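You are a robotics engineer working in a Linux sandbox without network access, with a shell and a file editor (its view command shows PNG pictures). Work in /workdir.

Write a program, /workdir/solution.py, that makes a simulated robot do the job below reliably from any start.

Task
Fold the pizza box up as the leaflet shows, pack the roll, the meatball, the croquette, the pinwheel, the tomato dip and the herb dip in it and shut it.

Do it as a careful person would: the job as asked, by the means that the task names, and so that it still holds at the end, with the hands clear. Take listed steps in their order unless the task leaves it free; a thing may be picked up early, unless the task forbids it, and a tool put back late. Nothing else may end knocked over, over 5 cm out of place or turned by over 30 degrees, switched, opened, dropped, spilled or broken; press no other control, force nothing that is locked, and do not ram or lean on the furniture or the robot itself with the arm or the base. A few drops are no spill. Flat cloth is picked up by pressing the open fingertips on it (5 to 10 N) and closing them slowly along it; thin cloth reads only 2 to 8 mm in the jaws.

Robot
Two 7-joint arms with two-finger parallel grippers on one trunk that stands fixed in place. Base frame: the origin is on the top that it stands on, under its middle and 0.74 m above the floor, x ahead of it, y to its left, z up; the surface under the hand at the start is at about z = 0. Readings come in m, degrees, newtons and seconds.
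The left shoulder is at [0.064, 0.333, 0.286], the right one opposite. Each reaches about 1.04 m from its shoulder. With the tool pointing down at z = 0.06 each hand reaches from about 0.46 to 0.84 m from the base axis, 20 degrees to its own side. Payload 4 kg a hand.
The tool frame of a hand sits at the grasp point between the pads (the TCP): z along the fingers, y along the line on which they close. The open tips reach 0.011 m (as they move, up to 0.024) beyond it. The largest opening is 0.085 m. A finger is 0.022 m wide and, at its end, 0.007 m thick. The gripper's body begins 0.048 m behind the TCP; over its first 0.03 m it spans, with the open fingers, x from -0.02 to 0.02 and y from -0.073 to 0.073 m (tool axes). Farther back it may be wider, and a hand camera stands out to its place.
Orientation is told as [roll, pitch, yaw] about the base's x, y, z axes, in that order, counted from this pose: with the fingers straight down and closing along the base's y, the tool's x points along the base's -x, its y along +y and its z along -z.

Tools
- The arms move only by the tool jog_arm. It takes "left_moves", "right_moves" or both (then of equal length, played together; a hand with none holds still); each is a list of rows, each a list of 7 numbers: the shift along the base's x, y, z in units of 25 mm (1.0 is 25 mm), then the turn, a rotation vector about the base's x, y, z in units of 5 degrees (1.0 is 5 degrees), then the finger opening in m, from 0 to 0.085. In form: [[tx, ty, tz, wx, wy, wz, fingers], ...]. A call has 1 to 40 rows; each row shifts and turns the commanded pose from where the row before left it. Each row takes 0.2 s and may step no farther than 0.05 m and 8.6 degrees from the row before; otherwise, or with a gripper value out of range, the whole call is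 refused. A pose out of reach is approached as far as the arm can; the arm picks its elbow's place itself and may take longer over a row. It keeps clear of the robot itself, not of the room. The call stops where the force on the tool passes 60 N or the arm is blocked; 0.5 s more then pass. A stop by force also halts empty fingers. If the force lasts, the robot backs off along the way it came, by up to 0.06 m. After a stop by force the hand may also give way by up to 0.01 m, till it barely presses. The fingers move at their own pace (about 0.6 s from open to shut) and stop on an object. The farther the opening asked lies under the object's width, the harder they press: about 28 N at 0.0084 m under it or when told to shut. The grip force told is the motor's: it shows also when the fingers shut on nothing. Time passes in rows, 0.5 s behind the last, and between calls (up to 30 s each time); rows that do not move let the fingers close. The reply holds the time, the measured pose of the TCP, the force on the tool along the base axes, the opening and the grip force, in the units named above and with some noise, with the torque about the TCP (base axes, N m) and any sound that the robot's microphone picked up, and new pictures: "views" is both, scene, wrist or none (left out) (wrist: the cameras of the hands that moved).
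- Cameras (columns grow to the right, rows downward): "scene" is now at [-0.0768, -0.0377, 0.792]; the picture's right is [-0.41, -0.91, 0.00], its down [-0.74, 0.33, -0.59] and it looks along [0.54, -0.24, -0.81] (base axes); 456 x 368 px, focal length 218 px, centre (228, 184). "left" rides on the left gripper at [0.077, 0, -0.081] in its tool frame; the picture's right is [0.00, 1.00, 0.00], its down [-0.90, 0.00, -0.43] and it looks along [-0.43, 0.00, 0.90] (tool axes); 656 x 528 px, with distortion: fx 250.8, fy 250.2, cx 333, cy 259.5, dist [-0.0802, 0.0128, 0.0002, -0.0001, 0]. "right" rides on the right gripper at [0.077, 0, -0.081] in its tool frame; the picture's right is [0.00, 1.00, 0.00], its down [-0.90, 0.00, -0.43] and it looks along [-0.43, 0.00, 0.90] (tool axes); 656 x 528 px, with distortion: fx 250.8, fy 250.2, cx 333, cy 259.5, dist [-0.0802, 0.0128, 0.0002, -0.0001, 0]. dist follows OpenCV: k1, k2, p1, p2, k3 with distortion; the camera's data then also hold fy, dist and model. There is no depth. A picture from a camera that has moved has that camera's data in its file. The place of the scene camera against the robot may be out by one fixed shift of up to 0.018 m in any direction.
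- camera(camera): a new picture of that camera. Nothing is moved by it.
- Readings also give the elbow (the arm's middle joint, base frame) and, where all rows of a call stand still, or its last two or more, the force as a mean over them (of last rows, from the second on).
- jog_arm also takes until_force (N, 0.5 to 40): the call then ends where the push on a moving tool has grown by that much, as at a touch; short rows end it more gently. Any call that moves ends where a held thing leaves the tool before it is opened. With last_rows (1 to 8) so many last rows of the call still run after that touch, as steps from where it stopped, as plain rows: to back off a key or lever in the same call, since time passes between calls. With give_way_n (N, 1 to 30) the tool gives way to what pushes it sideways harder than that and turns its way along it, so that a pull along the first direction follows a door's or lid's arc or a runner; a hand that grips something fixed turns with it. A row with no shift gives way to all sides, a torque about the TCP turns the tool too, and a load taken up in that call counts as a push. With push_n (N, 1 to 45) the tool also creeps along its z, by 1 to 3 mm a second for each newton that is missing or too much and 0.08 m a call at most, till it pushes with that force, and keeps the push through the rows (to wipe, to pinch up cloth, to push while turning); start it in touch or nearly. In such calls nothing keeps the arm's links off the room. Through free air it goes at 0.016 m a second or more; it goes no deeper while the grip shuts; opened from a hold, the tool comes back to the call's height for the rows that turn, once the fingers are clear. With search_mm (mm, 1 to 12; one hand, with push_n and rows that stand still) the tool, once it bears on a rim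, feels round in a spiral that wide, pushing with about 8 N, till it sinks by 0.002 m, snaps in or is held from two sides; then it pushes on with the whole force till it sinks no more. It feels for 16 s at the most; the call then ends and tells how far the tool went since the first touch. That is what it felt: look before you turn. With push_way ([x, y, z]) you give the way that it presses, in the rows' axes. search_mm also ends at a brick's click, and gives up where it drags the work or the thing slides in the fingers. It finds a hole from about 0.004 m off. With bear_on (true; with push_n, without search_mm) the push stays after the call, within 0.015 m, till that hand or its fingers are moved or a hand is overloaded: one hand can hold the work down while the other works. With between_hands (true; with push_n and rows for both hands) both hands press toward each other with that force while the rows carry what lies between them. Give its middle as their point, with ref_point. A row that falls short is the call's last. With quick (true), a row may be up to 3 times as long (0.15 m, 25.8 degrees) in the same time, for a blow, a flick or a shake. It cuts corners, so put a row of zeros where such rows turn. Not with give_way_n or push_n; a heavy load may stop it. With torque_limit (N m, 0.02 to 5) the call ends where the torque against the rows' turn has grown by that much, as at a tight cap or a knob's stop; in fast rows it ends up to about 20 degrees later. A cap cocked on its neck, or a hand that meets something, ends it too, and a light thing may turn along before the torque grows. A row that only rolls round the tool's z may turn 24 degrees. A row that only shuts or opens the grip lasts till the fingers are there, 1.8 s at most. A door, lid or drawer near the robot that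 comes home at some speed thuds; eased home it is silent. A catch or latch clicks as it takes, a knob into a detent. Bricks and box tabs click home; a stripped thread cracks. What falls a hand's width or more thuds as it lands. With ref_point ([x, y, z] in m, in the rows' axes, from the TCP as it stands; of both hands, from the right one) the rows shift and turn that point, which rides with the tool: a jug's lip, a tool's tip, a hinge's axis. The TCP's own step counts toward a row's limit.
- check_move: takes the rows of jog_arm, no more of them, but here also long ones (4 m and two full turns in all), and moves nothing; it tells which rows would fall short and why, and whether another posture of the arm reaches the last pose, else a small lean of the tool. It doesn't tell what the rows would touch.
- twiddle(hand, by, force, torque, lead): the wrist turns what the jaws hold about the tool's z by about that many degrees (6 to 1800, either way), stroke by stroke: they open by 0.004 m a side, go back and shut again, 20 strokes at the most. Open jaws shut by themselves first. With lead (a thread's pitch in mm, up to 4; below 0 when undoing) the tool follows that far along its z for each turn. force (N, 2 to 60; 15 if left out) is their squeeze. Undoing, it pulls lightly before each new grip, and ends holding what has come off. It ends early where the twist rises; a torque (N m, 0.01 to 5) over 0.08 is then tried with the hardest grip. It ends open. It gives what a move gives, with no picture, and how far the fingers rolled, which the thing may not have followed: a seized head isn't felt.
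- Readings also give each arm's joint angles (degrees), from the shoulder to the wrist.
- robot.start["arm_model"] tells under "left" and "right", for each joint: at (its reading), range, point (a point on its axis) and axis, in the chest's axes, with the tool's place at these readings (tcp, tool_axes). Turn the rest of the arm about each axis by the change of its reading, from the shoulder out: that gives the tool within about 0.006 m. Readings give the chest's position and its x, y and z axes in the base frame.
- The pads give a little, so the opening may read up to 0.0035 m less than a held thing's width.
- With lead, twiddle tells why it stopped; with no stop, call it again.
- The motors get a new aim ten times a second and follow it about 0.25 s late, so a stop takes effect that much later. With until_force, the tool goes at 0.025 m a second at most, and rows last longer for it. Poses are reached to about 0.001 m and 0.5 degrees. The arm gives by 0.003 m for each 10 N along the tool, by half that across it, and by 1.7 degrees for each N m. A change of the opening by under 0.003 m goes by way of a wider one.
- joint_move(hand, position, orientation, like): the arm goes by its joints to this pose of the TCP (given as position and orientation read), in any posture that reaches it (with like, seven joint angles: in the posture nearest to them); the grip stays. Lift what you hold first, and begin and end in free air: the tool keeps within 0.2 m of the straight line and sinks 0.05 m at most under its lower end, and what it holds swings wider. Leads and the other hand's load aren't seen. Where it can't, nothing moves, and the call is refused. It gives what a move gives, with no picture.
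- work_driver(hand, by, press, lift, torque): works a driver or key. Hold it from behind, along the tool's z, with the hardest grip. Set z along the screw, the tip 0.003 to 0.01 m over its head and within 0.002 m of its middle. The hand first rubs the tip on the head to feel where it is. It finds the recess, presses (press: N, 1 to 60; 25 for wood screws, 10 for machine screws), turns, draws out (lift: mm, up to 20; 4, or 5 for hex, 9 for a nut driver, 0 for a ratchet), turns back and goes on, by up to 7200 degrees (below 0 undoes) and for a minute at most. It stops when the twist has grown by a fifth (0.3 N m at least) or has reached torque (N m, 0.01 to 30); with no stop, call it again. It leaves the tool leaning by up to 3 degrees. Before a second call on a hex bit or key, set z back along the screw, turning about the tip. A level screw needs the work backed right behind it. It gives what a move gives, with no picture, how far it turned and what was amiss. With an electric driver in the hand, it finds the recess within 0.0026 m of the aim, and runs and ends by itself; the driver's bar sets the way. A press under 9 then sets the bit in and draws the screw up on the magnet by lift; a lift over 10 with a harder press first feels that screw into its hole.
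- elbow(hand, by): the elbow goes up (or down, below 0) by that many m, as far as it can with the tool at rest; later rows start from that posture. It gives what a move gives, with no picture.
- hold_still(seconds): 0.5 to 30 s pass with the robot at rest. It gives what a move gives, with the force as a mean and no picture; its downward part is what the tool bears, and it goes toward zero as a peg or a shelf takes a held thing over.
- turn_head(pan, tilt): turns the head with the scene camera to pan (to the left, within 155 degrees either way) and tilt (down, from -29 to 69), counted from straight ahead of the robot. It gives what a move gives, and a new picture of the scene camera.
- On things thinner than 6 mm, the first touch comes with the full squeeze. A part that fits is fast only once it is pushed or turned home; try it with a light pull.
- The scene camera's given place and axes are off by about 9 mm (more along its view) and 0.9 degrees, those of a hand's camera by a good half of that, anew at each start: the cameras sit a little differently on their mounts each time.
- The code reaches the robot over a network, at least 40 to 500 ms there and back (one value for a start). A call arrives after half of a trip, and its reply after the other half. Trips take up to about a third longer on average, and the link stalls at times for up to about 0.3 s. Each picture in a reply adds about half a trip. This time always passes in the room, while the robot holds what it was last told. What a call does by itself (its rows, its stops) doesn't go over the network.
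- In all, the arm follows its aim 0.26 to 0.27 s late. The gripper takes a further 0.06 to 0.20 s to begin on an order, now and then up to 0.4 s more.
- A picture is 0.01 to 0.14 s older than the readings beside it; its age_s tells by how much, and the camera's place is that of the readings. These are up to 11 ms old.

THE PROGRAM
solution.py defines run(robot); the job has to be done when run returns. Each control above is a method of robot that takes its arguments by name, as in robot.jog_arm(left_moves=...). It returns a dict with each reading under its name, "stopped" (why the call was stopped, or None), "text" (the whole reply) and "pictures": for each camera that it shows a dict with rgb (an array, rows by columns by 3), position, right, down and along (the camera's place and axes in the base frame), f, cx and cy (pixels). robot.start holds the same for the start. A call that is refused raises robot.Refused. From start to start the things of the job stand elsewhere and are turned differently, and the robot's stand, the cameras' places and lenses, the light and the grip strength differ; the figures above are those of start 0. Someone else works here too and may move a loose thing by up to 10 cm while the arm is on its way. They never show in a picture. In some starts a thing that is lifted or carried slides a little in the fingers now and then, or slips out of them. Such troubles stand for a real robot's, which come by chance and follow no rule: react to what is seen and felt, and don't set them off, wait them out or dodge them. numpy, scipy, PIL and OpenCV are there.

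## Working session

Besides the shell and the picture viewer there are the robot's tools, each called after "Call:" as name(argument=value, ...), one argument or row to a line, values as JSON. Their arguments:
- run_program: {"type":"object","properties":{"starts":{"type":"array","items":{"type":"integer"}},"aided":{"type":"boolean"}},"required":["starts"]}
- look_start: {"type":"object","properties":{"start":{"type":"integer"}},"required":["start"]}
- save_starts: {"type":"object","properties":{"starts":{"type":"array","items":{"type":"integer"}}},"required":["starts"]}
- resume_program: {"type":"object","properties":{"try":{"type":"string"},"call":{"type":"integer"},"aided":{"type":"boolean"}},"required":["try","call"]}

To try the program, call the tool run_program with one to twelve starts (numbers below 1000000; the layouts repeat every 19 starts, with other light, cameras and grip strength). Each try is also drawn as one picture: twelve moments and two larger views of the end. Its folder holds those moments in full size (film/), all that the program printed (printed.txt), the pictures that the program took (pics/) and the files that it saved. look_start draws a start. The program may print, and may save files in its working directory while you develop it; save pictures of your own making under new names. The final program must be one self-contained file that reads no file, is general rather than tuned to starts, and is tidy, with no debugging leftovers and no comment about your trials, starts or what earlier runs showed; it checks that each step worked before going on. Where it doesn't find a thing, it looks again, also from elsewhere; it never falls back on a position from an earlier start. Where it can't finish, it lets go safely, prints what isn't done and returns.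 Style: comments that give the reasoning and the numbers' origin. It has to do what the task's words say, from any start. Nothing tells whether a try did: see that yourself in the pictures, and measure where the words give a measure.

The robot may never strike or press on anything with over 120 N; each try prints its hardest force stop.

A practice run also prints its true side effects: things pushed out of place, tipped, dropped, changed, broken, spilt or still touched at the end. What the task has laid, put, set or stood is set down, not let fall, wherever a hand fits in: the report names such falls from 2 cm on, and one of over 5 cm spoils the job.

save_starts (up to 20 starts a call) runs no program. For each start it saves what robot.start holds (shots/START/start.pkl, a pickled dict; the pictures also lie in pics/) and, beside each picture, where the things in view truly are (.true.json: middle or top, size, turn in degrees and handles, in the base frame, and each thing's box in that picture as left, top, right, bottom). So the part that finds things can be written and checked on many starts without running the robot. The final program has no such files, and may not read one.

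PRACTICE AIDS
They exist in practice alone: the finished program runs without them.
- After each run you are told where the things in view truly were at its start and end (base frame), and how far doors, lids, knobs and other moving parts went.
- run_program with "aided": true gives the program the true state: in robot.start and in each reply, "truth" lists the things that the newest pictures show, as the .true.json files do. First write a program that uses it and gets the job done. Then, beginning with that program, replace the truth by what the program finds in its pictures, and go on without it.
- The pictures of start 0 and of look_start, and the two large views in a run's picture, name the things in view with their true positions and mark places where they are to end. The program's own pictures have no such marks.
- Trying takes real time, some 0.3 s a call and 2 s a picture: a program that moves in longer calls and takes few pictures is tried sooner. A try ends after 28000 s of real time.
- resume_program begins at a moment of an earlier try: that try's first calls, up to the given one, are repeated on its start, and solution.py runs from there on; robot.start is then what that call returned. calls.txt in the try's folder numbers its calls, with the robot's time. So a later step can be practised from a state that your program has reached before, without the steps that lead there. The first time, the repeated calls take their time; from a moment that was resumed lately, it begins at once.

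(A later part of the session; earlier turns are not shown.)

```bash
cd /workdir && cat src/j_job.py
```

```text
# ---------------------------------------------------------------- the job

class Job(Worker):
    def __init__(self, robot):
        super().__init__(robot)
        self.folding, self.closing = folding_steps(), closing_steps()
        self.done = []
        self.tries = 0

    def take_up(self, step):
        """Choose a hand, a route and the other hand's poses for a step."""
        arms, options = self.arms, []
        for _, choice in choices(arms, step, self.box, self.thing_balls()):
            if choice.margin <= 0:
                continue
            other, helps = OTHER[choice.hand], []
            start = postures(choice.hand, self.box.pose(*choice.route.legs[0][0]))[0]
            merit = min(choice.margin, AMPLE) - np.abs(start - arms.joints(choice.hand)).max() / 90
            for phase, margins in enumerate(choice.helps):
                poses = stack(self.placed([poses[0] for poses in step.helps[phase]]))
                # A hand that holds the box already had best stay, and the more upright it is the better it presses.
                stays = self.bears_at(other, poses) & (margins > 6)
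                merits = (np.minimum(margins, min(choice.margin, AMPLE)) + 15 * stays - 20 * (1 + poses.R[:, 2, 2])
                          - np.abs(postures(other, poses)[0] - arms.joints(other)).max(1) / 180 - 99 * (margins <= 0))
                merit += merits.max() - min(choice.margin, AMPLE)
                helps.append(step.helps[phase][np.argmax(merits)])
            options.append((merit, choice.hand, choice.route, helps))
        if not options:
            raise Failed("the arms cannot do this where the box stands")
        return max(options, key=lambda option: option[0])[1:]

    def bears_at(self, hand, poses):
        here = self.arms.measured(hand)
        return ((self.holder == hand) & (norm(poses.tip - here.tip) < 12)
                & (np.abs(poses.R - self.arms.told[hand].R).max((-1, -2)) < .1))

    def begin(self, step, force=42):
        """Have one hand hold the box down and the other hover where it starts to work."""
        hand, route, helps = self.take_up(step)
        other, spot = OTHER[hand], helps[0][0]
        if not self.bears_at(other, self.box.pose(*spot)):
            self.rise(hand)
            self.bear_on(other, spot, force)
        self.approach(hand, self.box.pose(*route.legs[0][0]))
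        if self.holder != other:
            # The holding hand had to let this one pass.
            self.holder = hand
            self.bear_on(other, spot, force)
        self.look()
        return hand, route, helps

    def finish(self, step, hand, doubt=4, **least):
        """Lift the hand and see that the creases rest at these angles at least."""
        self.rise(hand)
        folds = self.look(step.folds, doubt)
        for name, angle in least.items():
            if folds[name] < angle:
                raise Failed("the %s rests at only %.0f degrees" % (name, folds[name]))

    def prise(self, hand, route, length, push, least=45):
        """Lift a flat panel by friction on its 3 mm edge, by that angle at least, so that it stays off the table."""
        arms = self.arms
        for attempt in range(4):
            frame = self.box.child(route.crease.origin, route.crease.yaw)
            arms.move(hand, pusher(frame, route.camera, length + 7, -.7))
            bite, angle = .4 * push, 0
            while angle < 60:
                # The arm is stiffer upward than sideways, so it is told to bite less that way.
                out = (length - bite) * cosd(angle) - .5 * bite * sind(angle)
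                z = (length - .4 * bite) * sind(angle) - .7
                arms.trace(hand, [pusher(frame, route.camera, out, z)], rest=3)
                force = arms.force(hand) @ frame.R
                felt = np.hypot(force[0], force[2]) if angle else force[0]
                if bite > 28 or angle and felt < 2:
                    break
                angle += 7 if angle or felt > .87 * push else 0
                bite += np.clip(.6 * (push * (1 + .04 * attempt) - felt), -3, 4)
                frame = frame.child((0, .4 * force[1]))
            arms.trace(hand, [pusher(frame, route.camera, length + 9, max(z, 2))], pace=8, rest=0)
            if angle >= least or bite > 28:
                return
        raise Failed("the fingers slipped off the card's edge")

    def push_up(self, step, length):
        """Get under the step's panel and push it along its route."""
        hand, route, _ = self.begin(step)
        if self.box.folds[step.subject] < 14:
            # A crease yields at 0.19 N m, and with a friction of 0.55 a push of 15 N gives that with a margin.
            self.prise(hand, route, length, 15)
            self.look({step.subject: 22})
        poses = self.placed(route.legs[0])
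        self.arms.trace(hand, poses, pace=7, rest=1)
        return hand, poses

    def fold_side(self, step):
        arms = self.arms
        hand, poses = self.push_up(step, 39.5)
        low, depth = poses[-1].tip[2], 0
        while arms.measured(hand).tip[2] > low + 1 and arms.force(hand)[2] < 30 and depth < 16:
            depth += np.clip(arms.measured(hand).tip[2] - low, 1.5, 4)
            arms.trace(hand, [shifted(poses[-1], -depth * Z)], rest=3)
        arms.trace(hand, poses[-2:-7:-1], pace=9, rest=0)
        self.finish(step, hand, **{step.subject: 75})

    def loosen(self, step):
        hand, poses = self.push_up(step, 32)
        self.arms.trace(hand, [raised(poses[0], 20)], pace=9, rest=0)
        self.finish(step, hand, **{step.subject: 12})

    def fold_ear(self, step):
        hand, route, _ = self.begin(step)
        side = PANELS[step.subject].parent
        if self.box.folds[side] < 60:
            self.done = [name for name in self.done if side not in name]
            raise Failed("the %s has sunk" % side)
        stroke, back = map(self.placed, route.legs)
        self.arms.move(hand, stroke[0])
        self.arms.trace(hand, stroke, pace=9)
        self.arms.trace(hand, back, pace=9, rest=0)
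        self.finish(step, hand, **{step.subject: 68})

    def straighten(self, step):
        """Folding the ears pulls the sides open, and the front wall won't roll over unless they are upright."""
        hand, route, _ = self.begin(step)
        self.arms.move(hand, *self.placed(route.legs[0]))
        self.finish(step, hand, **{step.subject: 78})

    def raise_front(self, step):
        hand, route, _ = self.begin(step)
        if 2 * self.box.folds["front wall"] + self.box.folds["wall top"] + self.box.folds["inner wall"] < 16:
            # Under 8.5 N the fingers slip. Over 12.7 N the strip buckles at its last crease, which then takes
            # more than its share of the roll, so that the tabs end too high to lock.
            self.prise(hand, route, 63.5, 10.3, 60)
        self.approach(hand, self.box.pose(*route.legs[1][0]))
        self.look({"front wall": 7, "wall top": 6, "inner wall": 1})
        poses = self.placed(route.legs[1])
        self.arms.move(hand, poses[0])
        self.arms.trace(hand, poses + poses[:3:-1], pace=8)
        self.finish(step, hand, **{"front wall": 8})

    def lock_front(self, step):
        arms = self.arms
        hand, route, _ = self.begin(step)

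        def jaws(*points):
            return self.placed([hook(route.crease, route.camera, out, z, 0, w) for out, z, w in points])

        if self.box.folds["wall top"] + self.box.folds["inner wall"] < 120:
            roll = self.placed(route.legs[0])
            arms.move(hand, roll[0])
            arms.creep(hand, roll[1:])
        arms.move(hand, self.box.pose(*route.legs[1][0]), rest=2)
        self.look({"front wall": 47, "wall top": 56, "inner wall": 30})
        clicks = arms.clicks
        arms.creep(hand, self.placed(route.legs[1][1:]))
        for z in range(10, -3, -3):
            arms.creep(hand, jaws((2, z, 24)))
            if arms.measured(hand).tip[2] < 12:
                break
        arms.creep(hand, jaws((2, 10, 17), (1, 12, 10)))
        # Both walls with an ear between them measure 9.5. While the tabs stick on the floor, the jaws rise a little.
        for z in np.arange(14, 30, 2):
            arms.creep(hand, jaws((-3, z, 0)))
            if arms.measured(hand).w < 11:
                break
        squeezed, z = arms.measured(hand).w < 11, arms.measured(hand).tip[2] - 7
        # They open while they push down, so that the tabs stay over their slots. A press from above clicks them home.
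        arms.creep(hand, jaws((-3, z + 4, 0), (-3, z, 0), (-.5, z, 5), (1, z, 8.2), (11, z, 28)))
        arms.move(hand, *jaws((11, 62, 28), (-4, 62, 0)), rest=3)
        if not squeezed:
            raise Failed("the inner wall did not come up against the front wall")
        self.press(hand, jaws((-4, 43, 0))[0], 18)
        self.finish(step, hand, **({} if arms.clicks >= clicks + 2 else {"front wall": 83}))
        self.fixed = FRONT_LOCKED

    def raise_back(self, step):
        arms = self.arms
        hand, route, _ = self.begin(step, 30)
        take, swing = map(self.placed, route.legs)
        arms.move(hand, *take)
        if arms.grip(hand, 0) < 1.5:
            raise Failed("the fingers missed the flap")
        arms.trace(hand, swing, pace=6)
        arms.grip(hand, 60)
        arms.move(hand, shifted(arms.told[hand], -45 * arms.told[hand].R[:, 2]))
        self.finish(step, hand, **{"back wall": 25})

    def fold_flap(self, step):
        arms = self.arms
        hand, route, _ = self.begin(step, 30)
        tip_over, squeeze = map(self.placed, route.legs)
        arms.move(hand, tip_over[1])
        arms.trace(hand, tip_over[2:] + squeeze, pace=6, rest=5)
        layers = arms.measured(hand).w / CARD
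        arms.grip(hand, 75)
        arms.move(hand, shifted(arms.told[hand], -60 * arms.told[hand].R[:, 2]))
        self.finish(step, hand)
        if not 1.4 < layers < 3.2:
            raise Failed("the jaws did not fold the flap flat")

    def fold_wings(self, step):
        hand, route, (other,) = self.take_up(step)
        legs = {hand: route.legs[0], OTHER[hand]: other}
        for hand in HANDS:
            self.rise(hand)
        for hand, leg in legs.items():
            self.approach(hand, self.box.pose(*leg[0]))
            self.holder = hand
        self.look()
        self.arms.trace_both({hand: self.placed(leg) for hand, leg in legs.items()}, pace=7)
        push = min(abs(self.arms.force(hand) @ self.box.R[:, 0]) for hand in HANDS)
        self.arms.trace_both({hand: self.placed(leg[::-1]) for hand, leg in legs.items()}, pace=7)
        self.box = self.box.folded(step.folds)
        for hand in HANDS:
            self.rise(hand)
        self.look(step.folds, doubt=10)
        # The cameras see a wing nearly edge-on, so it is judged by feel: folded square, it pushes back with about 14.
        if push < 4:
            raise Failed("a hand missed its wing")

    def packing(self, name, place=None, box=None):
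        return packing_step(name, *self.slots[name], self.usable_grips(name, place, box))

    def pack(self, step):
        name = step.subject
        hand, route, _ = self.take_up(self.packing(name))
        self.rise(OTHER[hand])
        self.make_way(OTHER[hand], swept(hand, self.placed(route.legs[0])))
        self.pick_up(name, hand, route.grip)
        self.carry(self.box.pose(*route.legs[0][0]))
        self.look()
        self.set_down(self.box.pose(*route.legs[0][0]))
        self.packed.append(name)

    def tuck_wings(self, step):
        arms = self.arms
        hand, route, (holding, squeeze) = self.begin(step, 16)
        other, over = OTHER[hand], self.placed(route.legs[0])
        arms.move(hand, over[0])
        arms.trace(hand, over, pace=6)
        # The lid no longer pushes the box along, so the holding hand can go to the other wing.
        arms.move(other, *self.placed(holding[1:]))
        self.box = self.box.folded({"back wall": 90, "lid": 40})
        beside = shifted(squeeze[0], np.sign(squeeze[0].tip) * X * 25)
        arms.travel(other, self.placed([beside]), HOVER, [self.box.balls()])
        self.look()
        arms.move(other, self.box.pose(*squeeze[0]))
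        self.clamp({hand: self.placed(route.legs[1]), other: self.placed(squeeze)})
        self.rise(other)
        self.finish(step, hand, 12, lid=55, **dict.fromkeys(WINGS, 42))

    def clamp(self, legs):
        """Both hands squeeze the wings along their legs. They are told farther in by as much as the arms give."""
        arms, across, extra = self.arms, self.box.R[:, 0], np.zeros(2)
        for poses in list(zip(*legs.values()))[1:-1]:
            for _ in range(6):
                aims = {hand: [shifted(pose, by * across)] for hand, pose, by in zip(legs, poses, extra)}
                arms.trace_both(aims, rest=3)
                short = np.array([pose.tip - arms.measured(hand).tip for hand, pose in zip(legs, poses)]) @ across
                extra = np.clip(extra + .8 * short, -20, 20)
                if np.abs(short).max() < 1.5:
                    break
            if max(arms.force(hand)[2] for hand in HANDS) > 20:
                arms.trace_both({hand: leg[:1] for hand, leg in legs.items()})
                raise Failed("a wing came down on the wall")
        arms.trace_both({hand: leg[-1:] for hand, leg in legs.items()})

    def shut_lid(self, step):
        hand, route, _ = self.take_up(step)
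        self.approach(hand, self.box.pose(*route.legs[0][0]))
        self.look()
        for pose in self.placed(route.legs[0]):
            self.arms.trace(hand, [pose], pace=6)
            if norm(self.arms.force(hand)) > 25:
                raise Failed("the lid is blocked")
        # From above, a lid that has sprung up a little looks shut. A shut one lies under the walls' tops.
        self.arms.move(hand, raised(pose, HOVER), rest=15)
        sprung = self.lower(hand, raised(pose, 44), 3, 2)
        self.finish(step, hand, lid=76)
        if sprung:
            raise Failed("the lid does not stay shut")

    def clear_way(self, stations):
        """Set aside the dips that stand where the box or the hands need to be, or from where no hand can pack them."""
        card = np.vstack([box.at(place[:2], place[2]).points() for box, way, _ in stations for place in way[::-3]])
        taken = np.ones(COARSE.shape, bool)
        taken[tuple(np.round(COARSE.index(card)).astype(int).T)] = False
        # The fingers work up to 50 beside the card.
        away = ndimage.distance_transform_edt(taken, COARSE.cell) - 50
        last = stations[-1][0].folded({"back wall": 43, "lid": 10, "flap": 96})
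        points, self.hover = COARSE.points().reshape(-1, 3), 90
        folded = len(stations) == 1 and stations[0][2][0].action == "pack"
        for name in [name for name in DIPS if name not in self.packed]:
            present = look_up(away, COARSE.index(self.things[name].origin[None]))[0]
            handy = best_margin(self.arms, self.packing(name, box=last), last, None) > 2
            if handy and (folded or present > 35):
                continue
            room = np.min([away.ravel(), self.room.space(points) - 10, self.room.inside(self.room.table, points) - 20]
                          + [norm(points - ball[:3]) - ball[3] - 10 for ball in self.thing_balls(name)]
                          + [norm(points - foot[:3]) - foot[3] - 70 for foot in BODY[BODY[:, 2] == 0]], 0)
            order = np.argsort(norm(points - self.things[name].origin) / 60 - np.minimum(room, 45))
            parkings = self.parkings(name, points[order[room[order] > max(present * handy, 22)]], last)
            for _, hand, grip, goal in sorted(parkings, key=lambda parking: parking[0])[:1]:
                self.pick_up(name, hand, grip)
                self.carry(goal)
                self.set_down(goal)

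    def parkings(self, name, points, last):
        """Ways to set a dip down at one of the points, each with the mean height of its way there and on to the box.

        The search ends with the first that is low, or with the twelfth.
        """
        sources, found = self.usable_grips(name), []
        while len(points) and len(found) < 12 and not (found and found[-1][0] < 50):
            place = Frame(points[0])
            able = [(hand, grip) for hand in HANDS for grip in sources[hand]
                    if self.grasp(name, hand, grip, place)[1] > 12]
            onward = [choice for _, choice in choices(self.arms, self.packing(name, place, last), last, None)
                      if choice.margin > 8] if able else []
            points = points[norm(points - place.origin) > (80 if onward else 15)]
            if onward:
                (hand, grip), (_, packer, route, _) = able[0], onward[0]
                goal = self.grasp(name, hand, grip, place)[0]
                ways = [self.low_way(hand, name, self.grasp(name, hand, grip)[0], goal, self.box),
                        self.low_way(packer, name, self.grasp(name, packer, route.grip, place, last)[0],
                                     last.pose(*route.legs[0][0]), last)]
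                height = np.mean([way.tip[:, 2].mean() if margin > 0 else HIGH for way, margin in ways])
                found.append((height, hand, grip, goal))
        return found

    def let_go(self):
        """Put back what is in the hand, let go of the card and draw the hands back."""
        arms = self.arms
        if arms.load and arms.measured(arms.load[0]).w > KINDS[arms.load[1]].width - 12:
            source = arms.load[2]
            self.carry(source)
            self.set_down(source)
        arms.load = None
        for hand in sorted(HANDS, key=lambda hand: hand == self.holder):
            if arms.measured(hand).w > arms.told[hand].w + 1.5:
                arms.grip(hand, min(arms.measured(hand).w + 20, OPEN))
            self.rise(hand)

    def recover(self):
        """After a mishap, let go and see how things stand."""
        arms, load = self.arms, self.arms.load
        if load:
            self.things[load[1]] = Frame(arms.told[load[0]].tip[:2])
        self.let_go()
        self.look(doubt=15, anywhere=True)
        if not load:
            return
        hand, name, _ = load
        arms.grip(hand, OPEN)
        if not self.spot(name, hand):
            self.seek(name, self.things[name].origin)
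        spot = self.box.local(self.things[name].origin)[:2]
        if self.fixed and all(np.abs(spot) < (85, 62)) and not any(self.usable_grips(name).values()):
            # It has fallen into a corner of the box, and takes the slot that is nearest.
            owner = min(KINDS.keys() - self.packed, key=lambda other: norm(spot - self.slots[other][0]))
            self.slots[owner] = self.slots[name]
            self.packed.append(name)

    def remaining(self):
        # A dip can be set aside first, to where the hand that is to pack it can take it. The food stays on its tray.
        packing = [packing_step(name, *self.slots[name], dict.fromkeys(HANDS, grips(name)[:1])) if name in DIPS else
                   packing_step(name, *self.slots[name], self.usable_grips(name, box=BLANK), self.things[name].origin)
                   for name in KINDS if name not in self.packed]
        return [rest for rest in ([step for step in group if step.name not in self.done]
                                  for group in self.folding + [packing + self.closing]) if rest]

    def undone(self):
        folding, closing = ([step.name for step in steps if step.name not in self.done]
                            for steps in (sum(self.folding, []), self.closing))
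        return folding + ["pack the " + name for name in KINDS if name not in self.packed] + closing

    def work(self):
        """Plan and do what remains; after a mishap let go, look and plan anew."""
        self.survey()
        for mishaps in itertools.count():
            try:
                if mishaps:
                    self.recover()
                stations = plan_stations(self.arms, self.remaining(), self.box, self.thing_balls(*DIPS))
                self.clear_way(stations)
                for _, way, steps in stations:
                    self.move_box(way[-1])
                    for step in steps:
                        self.do(step)
                return
            except Failed as failure:
                self.tries += 1
                if self.tries > 3 or mishaps > 12:
                    raise
                print("Trying again:", failure)

    def do(self, step):
        self.hover = step.hover
        getattr(self, step.action)(step)
        self.done.append(step.name)
        self.tries = 0
```

```bash
cd /workdir && ls src; sed -n '/def grasp/,$p' src/i_*.py; ls runs/080_start313/film
```

```text
a_geometry.py
b_arms.py
c_box.py
d_sight.py
e_things.py
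f_room.py
g_steps.py
h_plan.py
i_worker.py
j_job.py
k_run.py
    def grasp(self, name, hand, grip, place=None, box=None):
        """The best pose for that grip on a thing and its margin, with thing and box as they are or at other places."""
        place, kind = place or self.things[name], KINDS[name]
        poses = [with_opening(place.child((0, 0), yaw).pose(*grip), kind.width + 16)
                 for yaw in range(0, 360, 15 if kind.width == kind.length else 180)]
        avoid = np.vstack([self.thing_balls(name, packed=True), (box or self.box).balls(8)])
        # The map is too coarse for the last 30 down to the tray.
        margins = np.min([self.arms.ease(hand, raised(stack(poses), z), avoid) for z in (45, 90)]
                         + [gaps(hand_balls(stack(poses)), avoid) + 15], 0)
        roll = postures(hand, poses)[0][:, 6]
        best = np.argmax(np.minimum(margins, 15) - np.abs(roll) / 100 - np.abs(roll - self.arms.joints(hand)[6]) / 50)
        return poses[best], margins[best]

    def usable_grips(self, name, place=None, box=None):
        """For each hand the grips with which it can take a thing: the upright one if possible."""
        def usable(hand, some):
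            return [grip for grip in some if self.grasp(name, hand, grip, place, box)[1] > 5]

        return {hand: usable(hand, grips(name)[:1]) or usable(hand, grips(name)[1:]) for hand in HANDS}

    def lower(self, hand, pose, force, pace):
        """Go down toward the pose till something is touched; returns whether it was."""
        start = self.arms.told[hand]
        count = min(int(norm(pose.tip - start.tip) / pace) + 1, 40)
        path = [blend(start, pose, (k + 1) / count) for k in range(count)]
        stopped = self.arms.send({hand: path}, until_force=force)
        if stopped and "out of reach" in stopped:
            raise Blocked(stopped)
        return bool(stopped)

    def check_held(self, hand, name):
        if not KINDS[name].width - 12 < self.arms.measured(hand).w < KINDS[name].length + 5:
            raise Failed("the %s is not between the fingers" % name)

    def pick_up(self, name, hand, grip):
        for _ in range(4):
            self.approach(hand, self.grasp(name, hand, grip)[0])
            if not self.spot(name, hand):
                self.seek(name, self.things[name].origin)
                self.approach(hand, self.grasp(name, hand, grip)[0])
                self.spot(name, hand)
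            pose, margin = self.grasp(name, hand, grip)
            if margin < 0:
                raise Failed("the %s is out of this hand's reach" % name)
            here = self.arms.told[hand]
            if norm((pose.tip - here.tip)[:2]) < 10 and norm(turn_between(here.R, pose.R)) < 70:
                break
        else:
            raise Failed("the %s does not stay in one place" % name)
        self.arms.move(hand, raised(pose, 45))
        if self.lower(hand, pose, 5, 4):
            raise Failed("the fingers came down on something")
        self.arms.grip(hand, 0)
        self.check_held(hand, name)
        self.arms.load = hand, name, self.arms.told[hand]

    def low_way(self, hand, name, start, goal, box, avoid=()):
        """Poses that take a thing to over the goal, and their margin. They stay low, where a slip does little harm."""
        arms, shares, random = self.arms, np.linspace(0, 1, 45), np.random.default_rng(0)
        rim, heights = turn(Z, np.arange(0, 360, 45)) @ vec(20, 0, 30), self.room.heights.astype(float)
        tops = np.vstack([box.points()] + [ball[:3] + rim for ball in self.thing_balls(name, packed=True)])
        cells = np.clip(np.round(COARSE.index(tops)), 0, np.array(COARSE.shape) - 1).astype(int)
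        np.maximum.at(heights, tuple(cells.T), tops[:, 2])
        # The thing hangs 12.5 under the fingertips and passes 13 over whatever lies within 55 of them.
        heights = ndimage.maximum_filter(heights, footprint=disc(5)) + 25.5
        avoid = np.vstack([box.balls(), *avoid])

        # The way of a move by the joints turns the wrist the right way round. It is bent by three waves.
        way = arms.way(hand, [raised(pose, HOVER) for pose in (start, start, goal)])
        gone = np.r_[0, np.cumsum(norm(np.diff(way.tip, axis=0)) + 1e-3)]
        x, y, yaws = (np.interp(shares * gone[-1], gone, values) for values in
                      (*way.tip.T[:2], np.unwrap(azimuth(way.R[:, :, 1].T), period=360)))
        R, waves = turn(Z, yaws - yaws[-1]) @ goal.R, sind(np.outer(shares, (180, 360, 540)))

        def rated(bends):
            tips = np.c_[x, y, 0 * x] + waves @ bends
            needed = np.maximum(look_up(heights, np.round(COARSE.index(tips))), tips[:, 2])
            tips[:, 2] = (ndimage.maximum_filter(needed, 3) - norm((tips[:, None] - tips)[..., :2])).max(1)
            poses = Pose(tips, R, np.full(len(tips), KINDS[name].width))
            eases, steps = arms.ease(hand, poses, avoid), norm(np.diff(tips, axis=0)) + 1e-3
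            # At the table's edge it would fall to the floor, 740 below.
            falls = tips[:, 2] + np.interp(self.room.inside(self.room.table, tips), (0, 30), (740, 0))
            cost = 30 * np.maximum(8 - eases, 0).sum() + np.average(falls[1:], weights=steps) + steps.sum() / 40
            return cost, bends, poses, eases.min()

        tried = [rated(np.zeros((3, 3)))]
        for spread in np.geomspace(200, 10, 600):
            tried.sort(key=lambda entry: entry[0])
            parent = tried[random.integers(min(len(tried), spread / 10))][1]
            tried.append(rated(parent + random.normal(0, spread, (3, 3)) / ((1,), (2,), (3,))))
        return min(tried, key=lambda entry: entry[0])[2:]

    def carry(self, goal):
        """Take the load to over the goal."""
        arms, (hand, name, _) = self.arms, self.arms.load
        goal = with_opening(goal, KINDS[name].width)
        way, margin = self.low_way(hand, name, arms.measured(hand), goal, self.box)
        if arms.ease(hand, way, arms.balls(OTHER[hand])).min() < min(margin, 10):
            self.make_way(OTHER[hand], swept(hand, way))
            way, margin = self.low_way(hand, name, arms.measured(hand), goal, self.box, [arms.balls(OTHER[hand])])
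        if margin > 0:
            arms.trace(hand, [with_opening(Pose(*fields), 0) for fields in zip(*way)], pace=16, rest=0)
        else:
            self.approach(hand, with_opening(goal, 0))
        self.check_held(hand, name)

    def set_down(self, pose):
        """Lower the load at the pose until it stands, and let go."""
        arms, (hand, name, _) = self.arms, self.arms.load
        pose = with_opening(pose, 0)
        arms.move(hand, raised(pose, arms.told[hand].tip[2]))
        if self.lower(hand, shifted(pose, 9 * Z), 6, 5) and arms.told[hand].tip[2] > pose.tip[2] + 18:
            raise Failed("something is in the way of the " + name)
        self.lower(hand, shifted(pose, -7 * Z), 2.5, 1.2)
        self.check_held(hand, name)
        arms.load = None
        self.things[name] = Frame((*pose.tip[:2], KINDS[name].foot), azimuth(pose.R[:, 0]))
        arms.grip(hand, arms.measured(hand).w + 11)
        self.rise(hand)


00_0s.png
01_19s.png
02_48s.png
03_66s.png
04_99s.png
05_114s.png
06_161s.png
07_193s.png
08_239s.png
09_242s.png
10_307s.png
11_338s.png
```

```bash
cd /workdir && python3 -c "
import cv2,numpy as np
d='runs/080_start313/pics/'
cv2.imwrite('v.png',np.vstack([np.hstack([cv2.imread(d+n+'.png') for n in r]) for r in (('047_left','064_right'),('081_left','082_right'))]))"
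```

```text
(no output)
```

View /workdir/v.png

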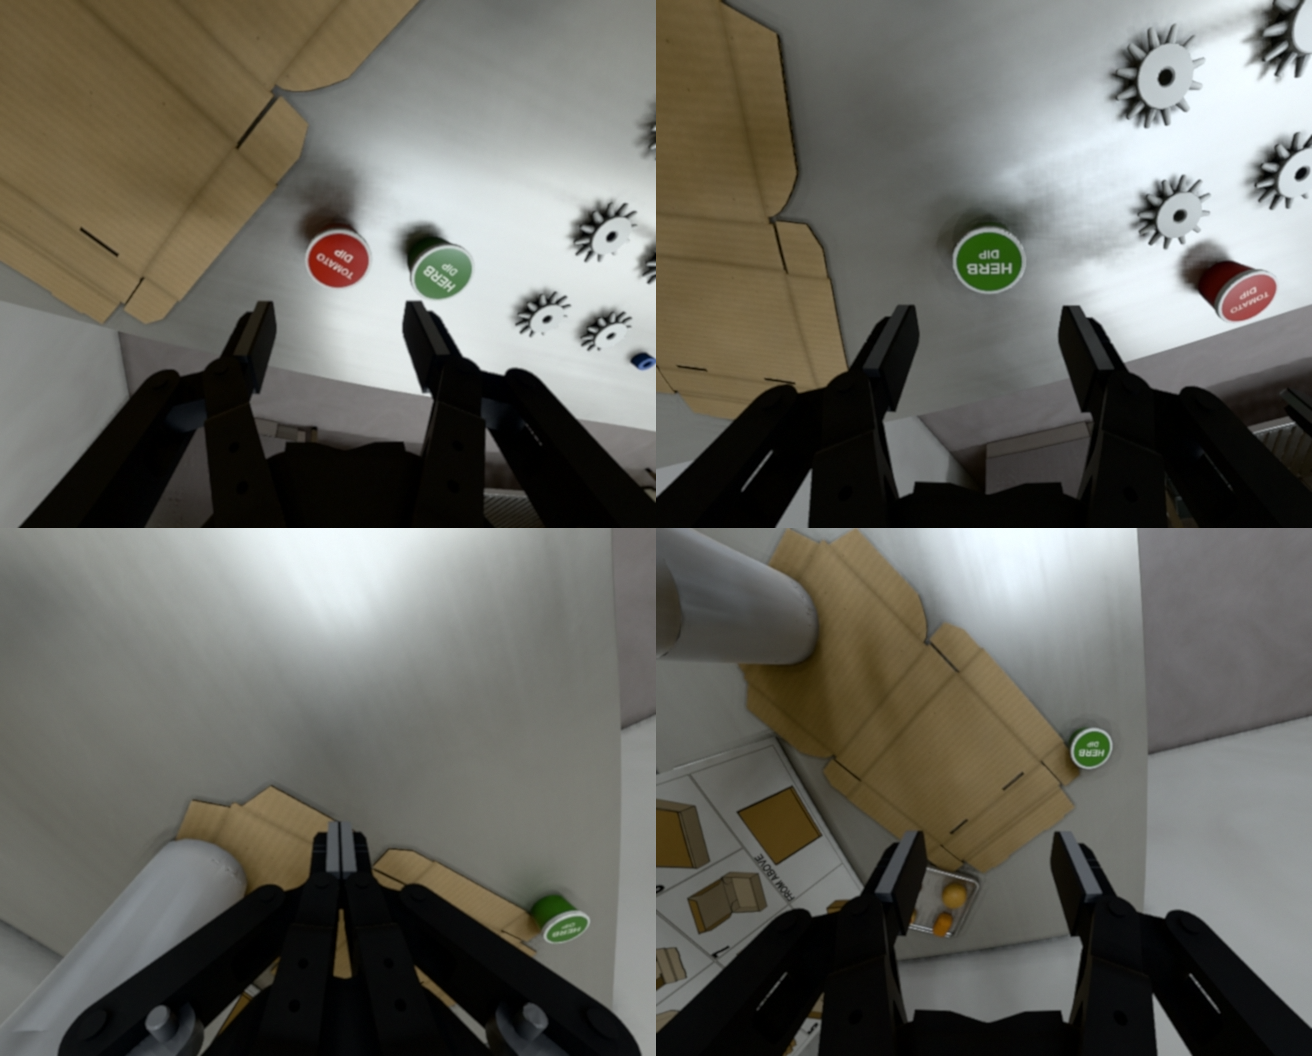

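View /workdir/runs/080_start310/film.png

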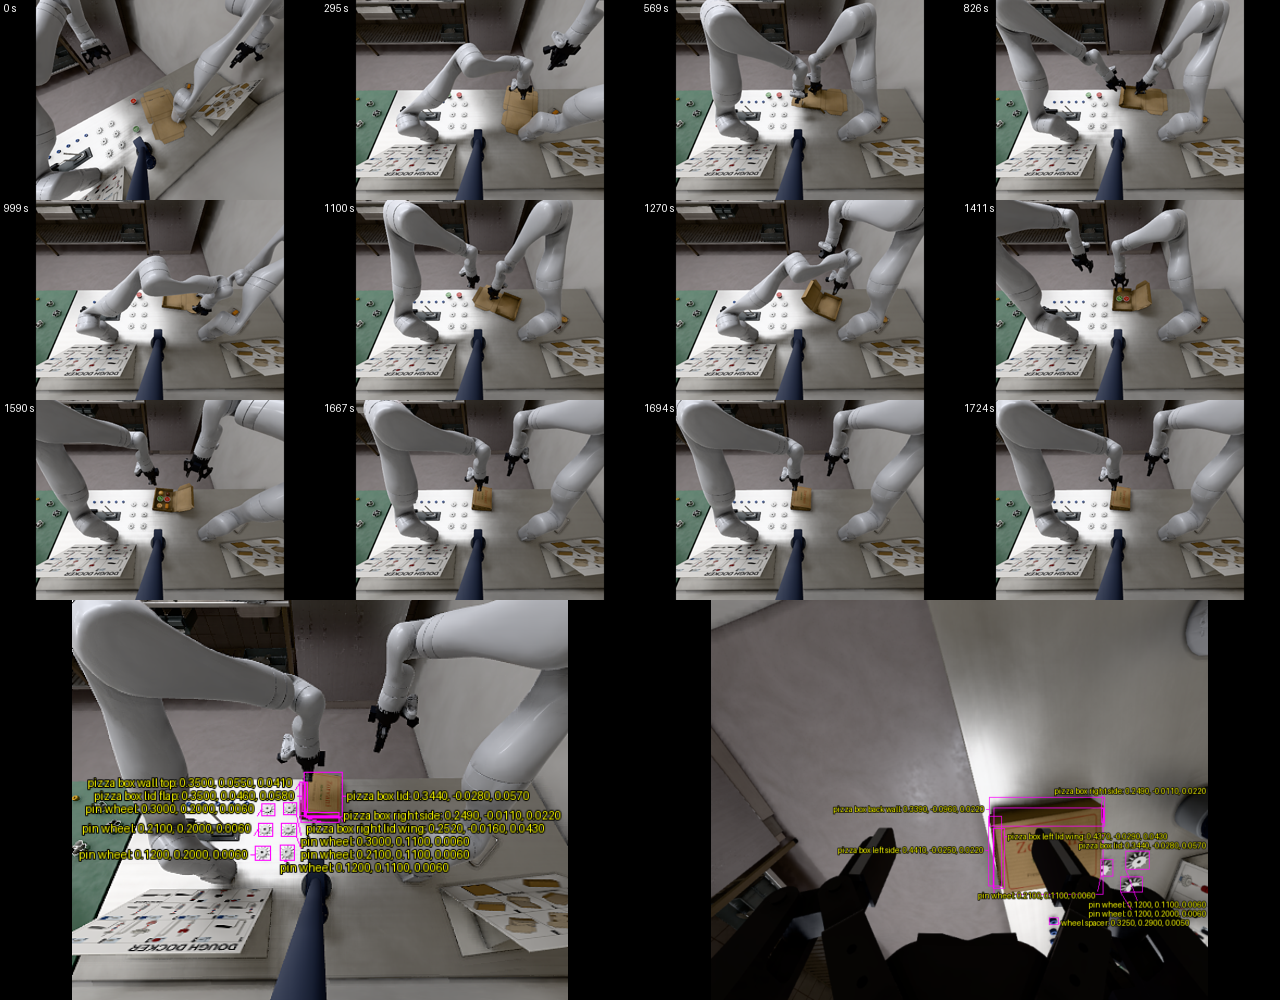

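```bash
cd /workdir && cat mk.sh; ls *.py | tr '\n' ' '; grep -n -A14 "^KINDS" src/e_things.py; grep -n -B3 "^KINDS" src/e_things.py
```

```text
#!/bin/bash
# mk.sh [stop=TEXT] [detail=f,g] [RUN CALL]
cd /workdir; python3 - "$@" <<'P'
import sys,pickle,glob,zlib
o=dict(x.split('=',1) for x in sys.argv[1:] if '=' in x); a=[x for x in sys.argv[1:] if '=' not in x]; r=None
if a:
    h=pickle.load(open('runs/'+a[0].replace('_','_start')+'/hist.pkl','rb')); r=zlib.compress(pickle.dumps((h[int(a[1])],h['room'])))
open('solution.py','w').write(''.join(open(f).read() for f in sorted(glob.glob('src/[a-j]*.py')))+f'RESUME={r!r}\nSTOP={o.get("stop")!r}\nDETAIL={o.get("detail","").split(",")!r}\n'+open('dev/harness.py').read())
P
python3 -m py_compile solution.py
e1.py ed.py final_v1.py final_v2.py g.py geo.py k0.py last.py maps.py mont.py off.py offl.py solution.py t1.py t10.py t11.py t12.py t13.py t14.py t15.py t16.py t17.py t18.py t19.py t2.py t20.py t21.py t22.py t23.py t24.py t25.py t26.py t27.py t28.py t29.py t3.py t30.py t31.py t32.py t33.py t34.py t4.py t5.py t6.py t7.py t8.py t9.py tab.py vl.py vo.py vs.py vt.py 6:KINDS = {
7-    "tomato dip": Kind(49, 49, 0, 30, "red", (7, 40, 182)),
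8-    "herb dip": Kind(49, 49, 0, 30, "green", (105, 21, 152)),
9-    "roll": Kind(42, 42, 4, 17, "baked", (40, 48, 145)),
10-    "meatball": Kind(35, 35, 4, 18, "baked", (25, 57, 68)),
11-    "croquette": Kind(27, 46, 4, 18, "baked", (35.5, 73, 147)),
12-    "pinwheel": Kind(43, 43, 4, 21, "baked", (33.5, 43, 151)),
13-}
14-DIPS = ["tomato dip", "herb dip"]
15-# The range of hues and the least vividness that count as each paint; card reaches a vividness of about 28.
16-PAINTS = {"red": (-20, 15, 8), "green": (75, 170, 3), "baked": (14, 55, 30)}
17-
18-
19-def vividness(rgb):
20-    return 100 * np.ptp(rgb, axis=-1) / (rgb.max(-1) + rgb.min(-1) + 12)
3-# width: across the grip; length: the other way; foot: height of what it stands on at first;
4-# level: height of its outline over the table; colour: hue, vividness and lightness, as measured.
5-Kind = namedtuple("Kind", "width length foot level paint colour")
6:KINDS = {
```

```bash
cd /workdir && sed -n '/def flap_step/,$p' src/g_steps.py; grep -n "^def " src/g_steps.py; ls runs/080_start310/pics | grep png | grep -v scene | sort -n | tail -70 | tr '\n' ' '
```

```text
18:def thinned(poses):
57:def pusher(frame, camera, out, z, lean=2.0):
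62:def hook(frame, camera, out, z, lean, w):
70:def hold(u, v, z, lean, toward, camera=0, w=0.0):
75:def holds(spots, *states):
83:def prising(name, length, angle, places, beyond=()):
91:def side_step(hand):
99:def ear_step(name):
119:def straighten_step(hand):
127:def front_steps():
152:def loosening_steps():
161:def on_lid(slope, reach, depth=0.0):
168:def lid_steps():
201:def on_wing(side, camera, slope, out, reach=100, deep=30):
207:def on_corner(side, camera, slope, reach, out, drop=0):
219:def wings_step():
227:def closing_steps():
252:def grips(name):
260:def packing_step(name, spot, yaw, usable, source=None):
267:def folding_steps():
568_left.png 569_right.png 577_left.png 578_right.png 592_left.png 593_right.png 598_left.png 599_right.png 606_left.png 607_right.png 617_left.png 618_right.png 627_left.png 628_right.png 634_left.png 635_right.png 643_left.png 644_right.png 655_left.png 656_right.png 663_left.png 664_right.png 671_left.png 672_right.png 680_left.png 681_right.png 686_left.png 692_left.png 693_right.png 702_left.png 706_left.png 707_right.png 709_left.png 711_left.png 717_left.png 718_right.png 728_right.png 735_left.png 736_right.png 746_right.png 753_left.png 754_right.png 765_right.png 772_left.png 773_right.png 784_right.png 791_left.png 792_right.png 803_left.png 804_right.png 814_left.png 815_right.png 824_left.png 825_right.png 843_left.png 844_right.png 848_left.png 849_right.png 857_left.png 858_right.png 861_left.png 862_right.png 870_left.png 871_right.png 874_left.png 875_right.png 883_left.png 884_right.png 887_left.png 888_right.png 
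```

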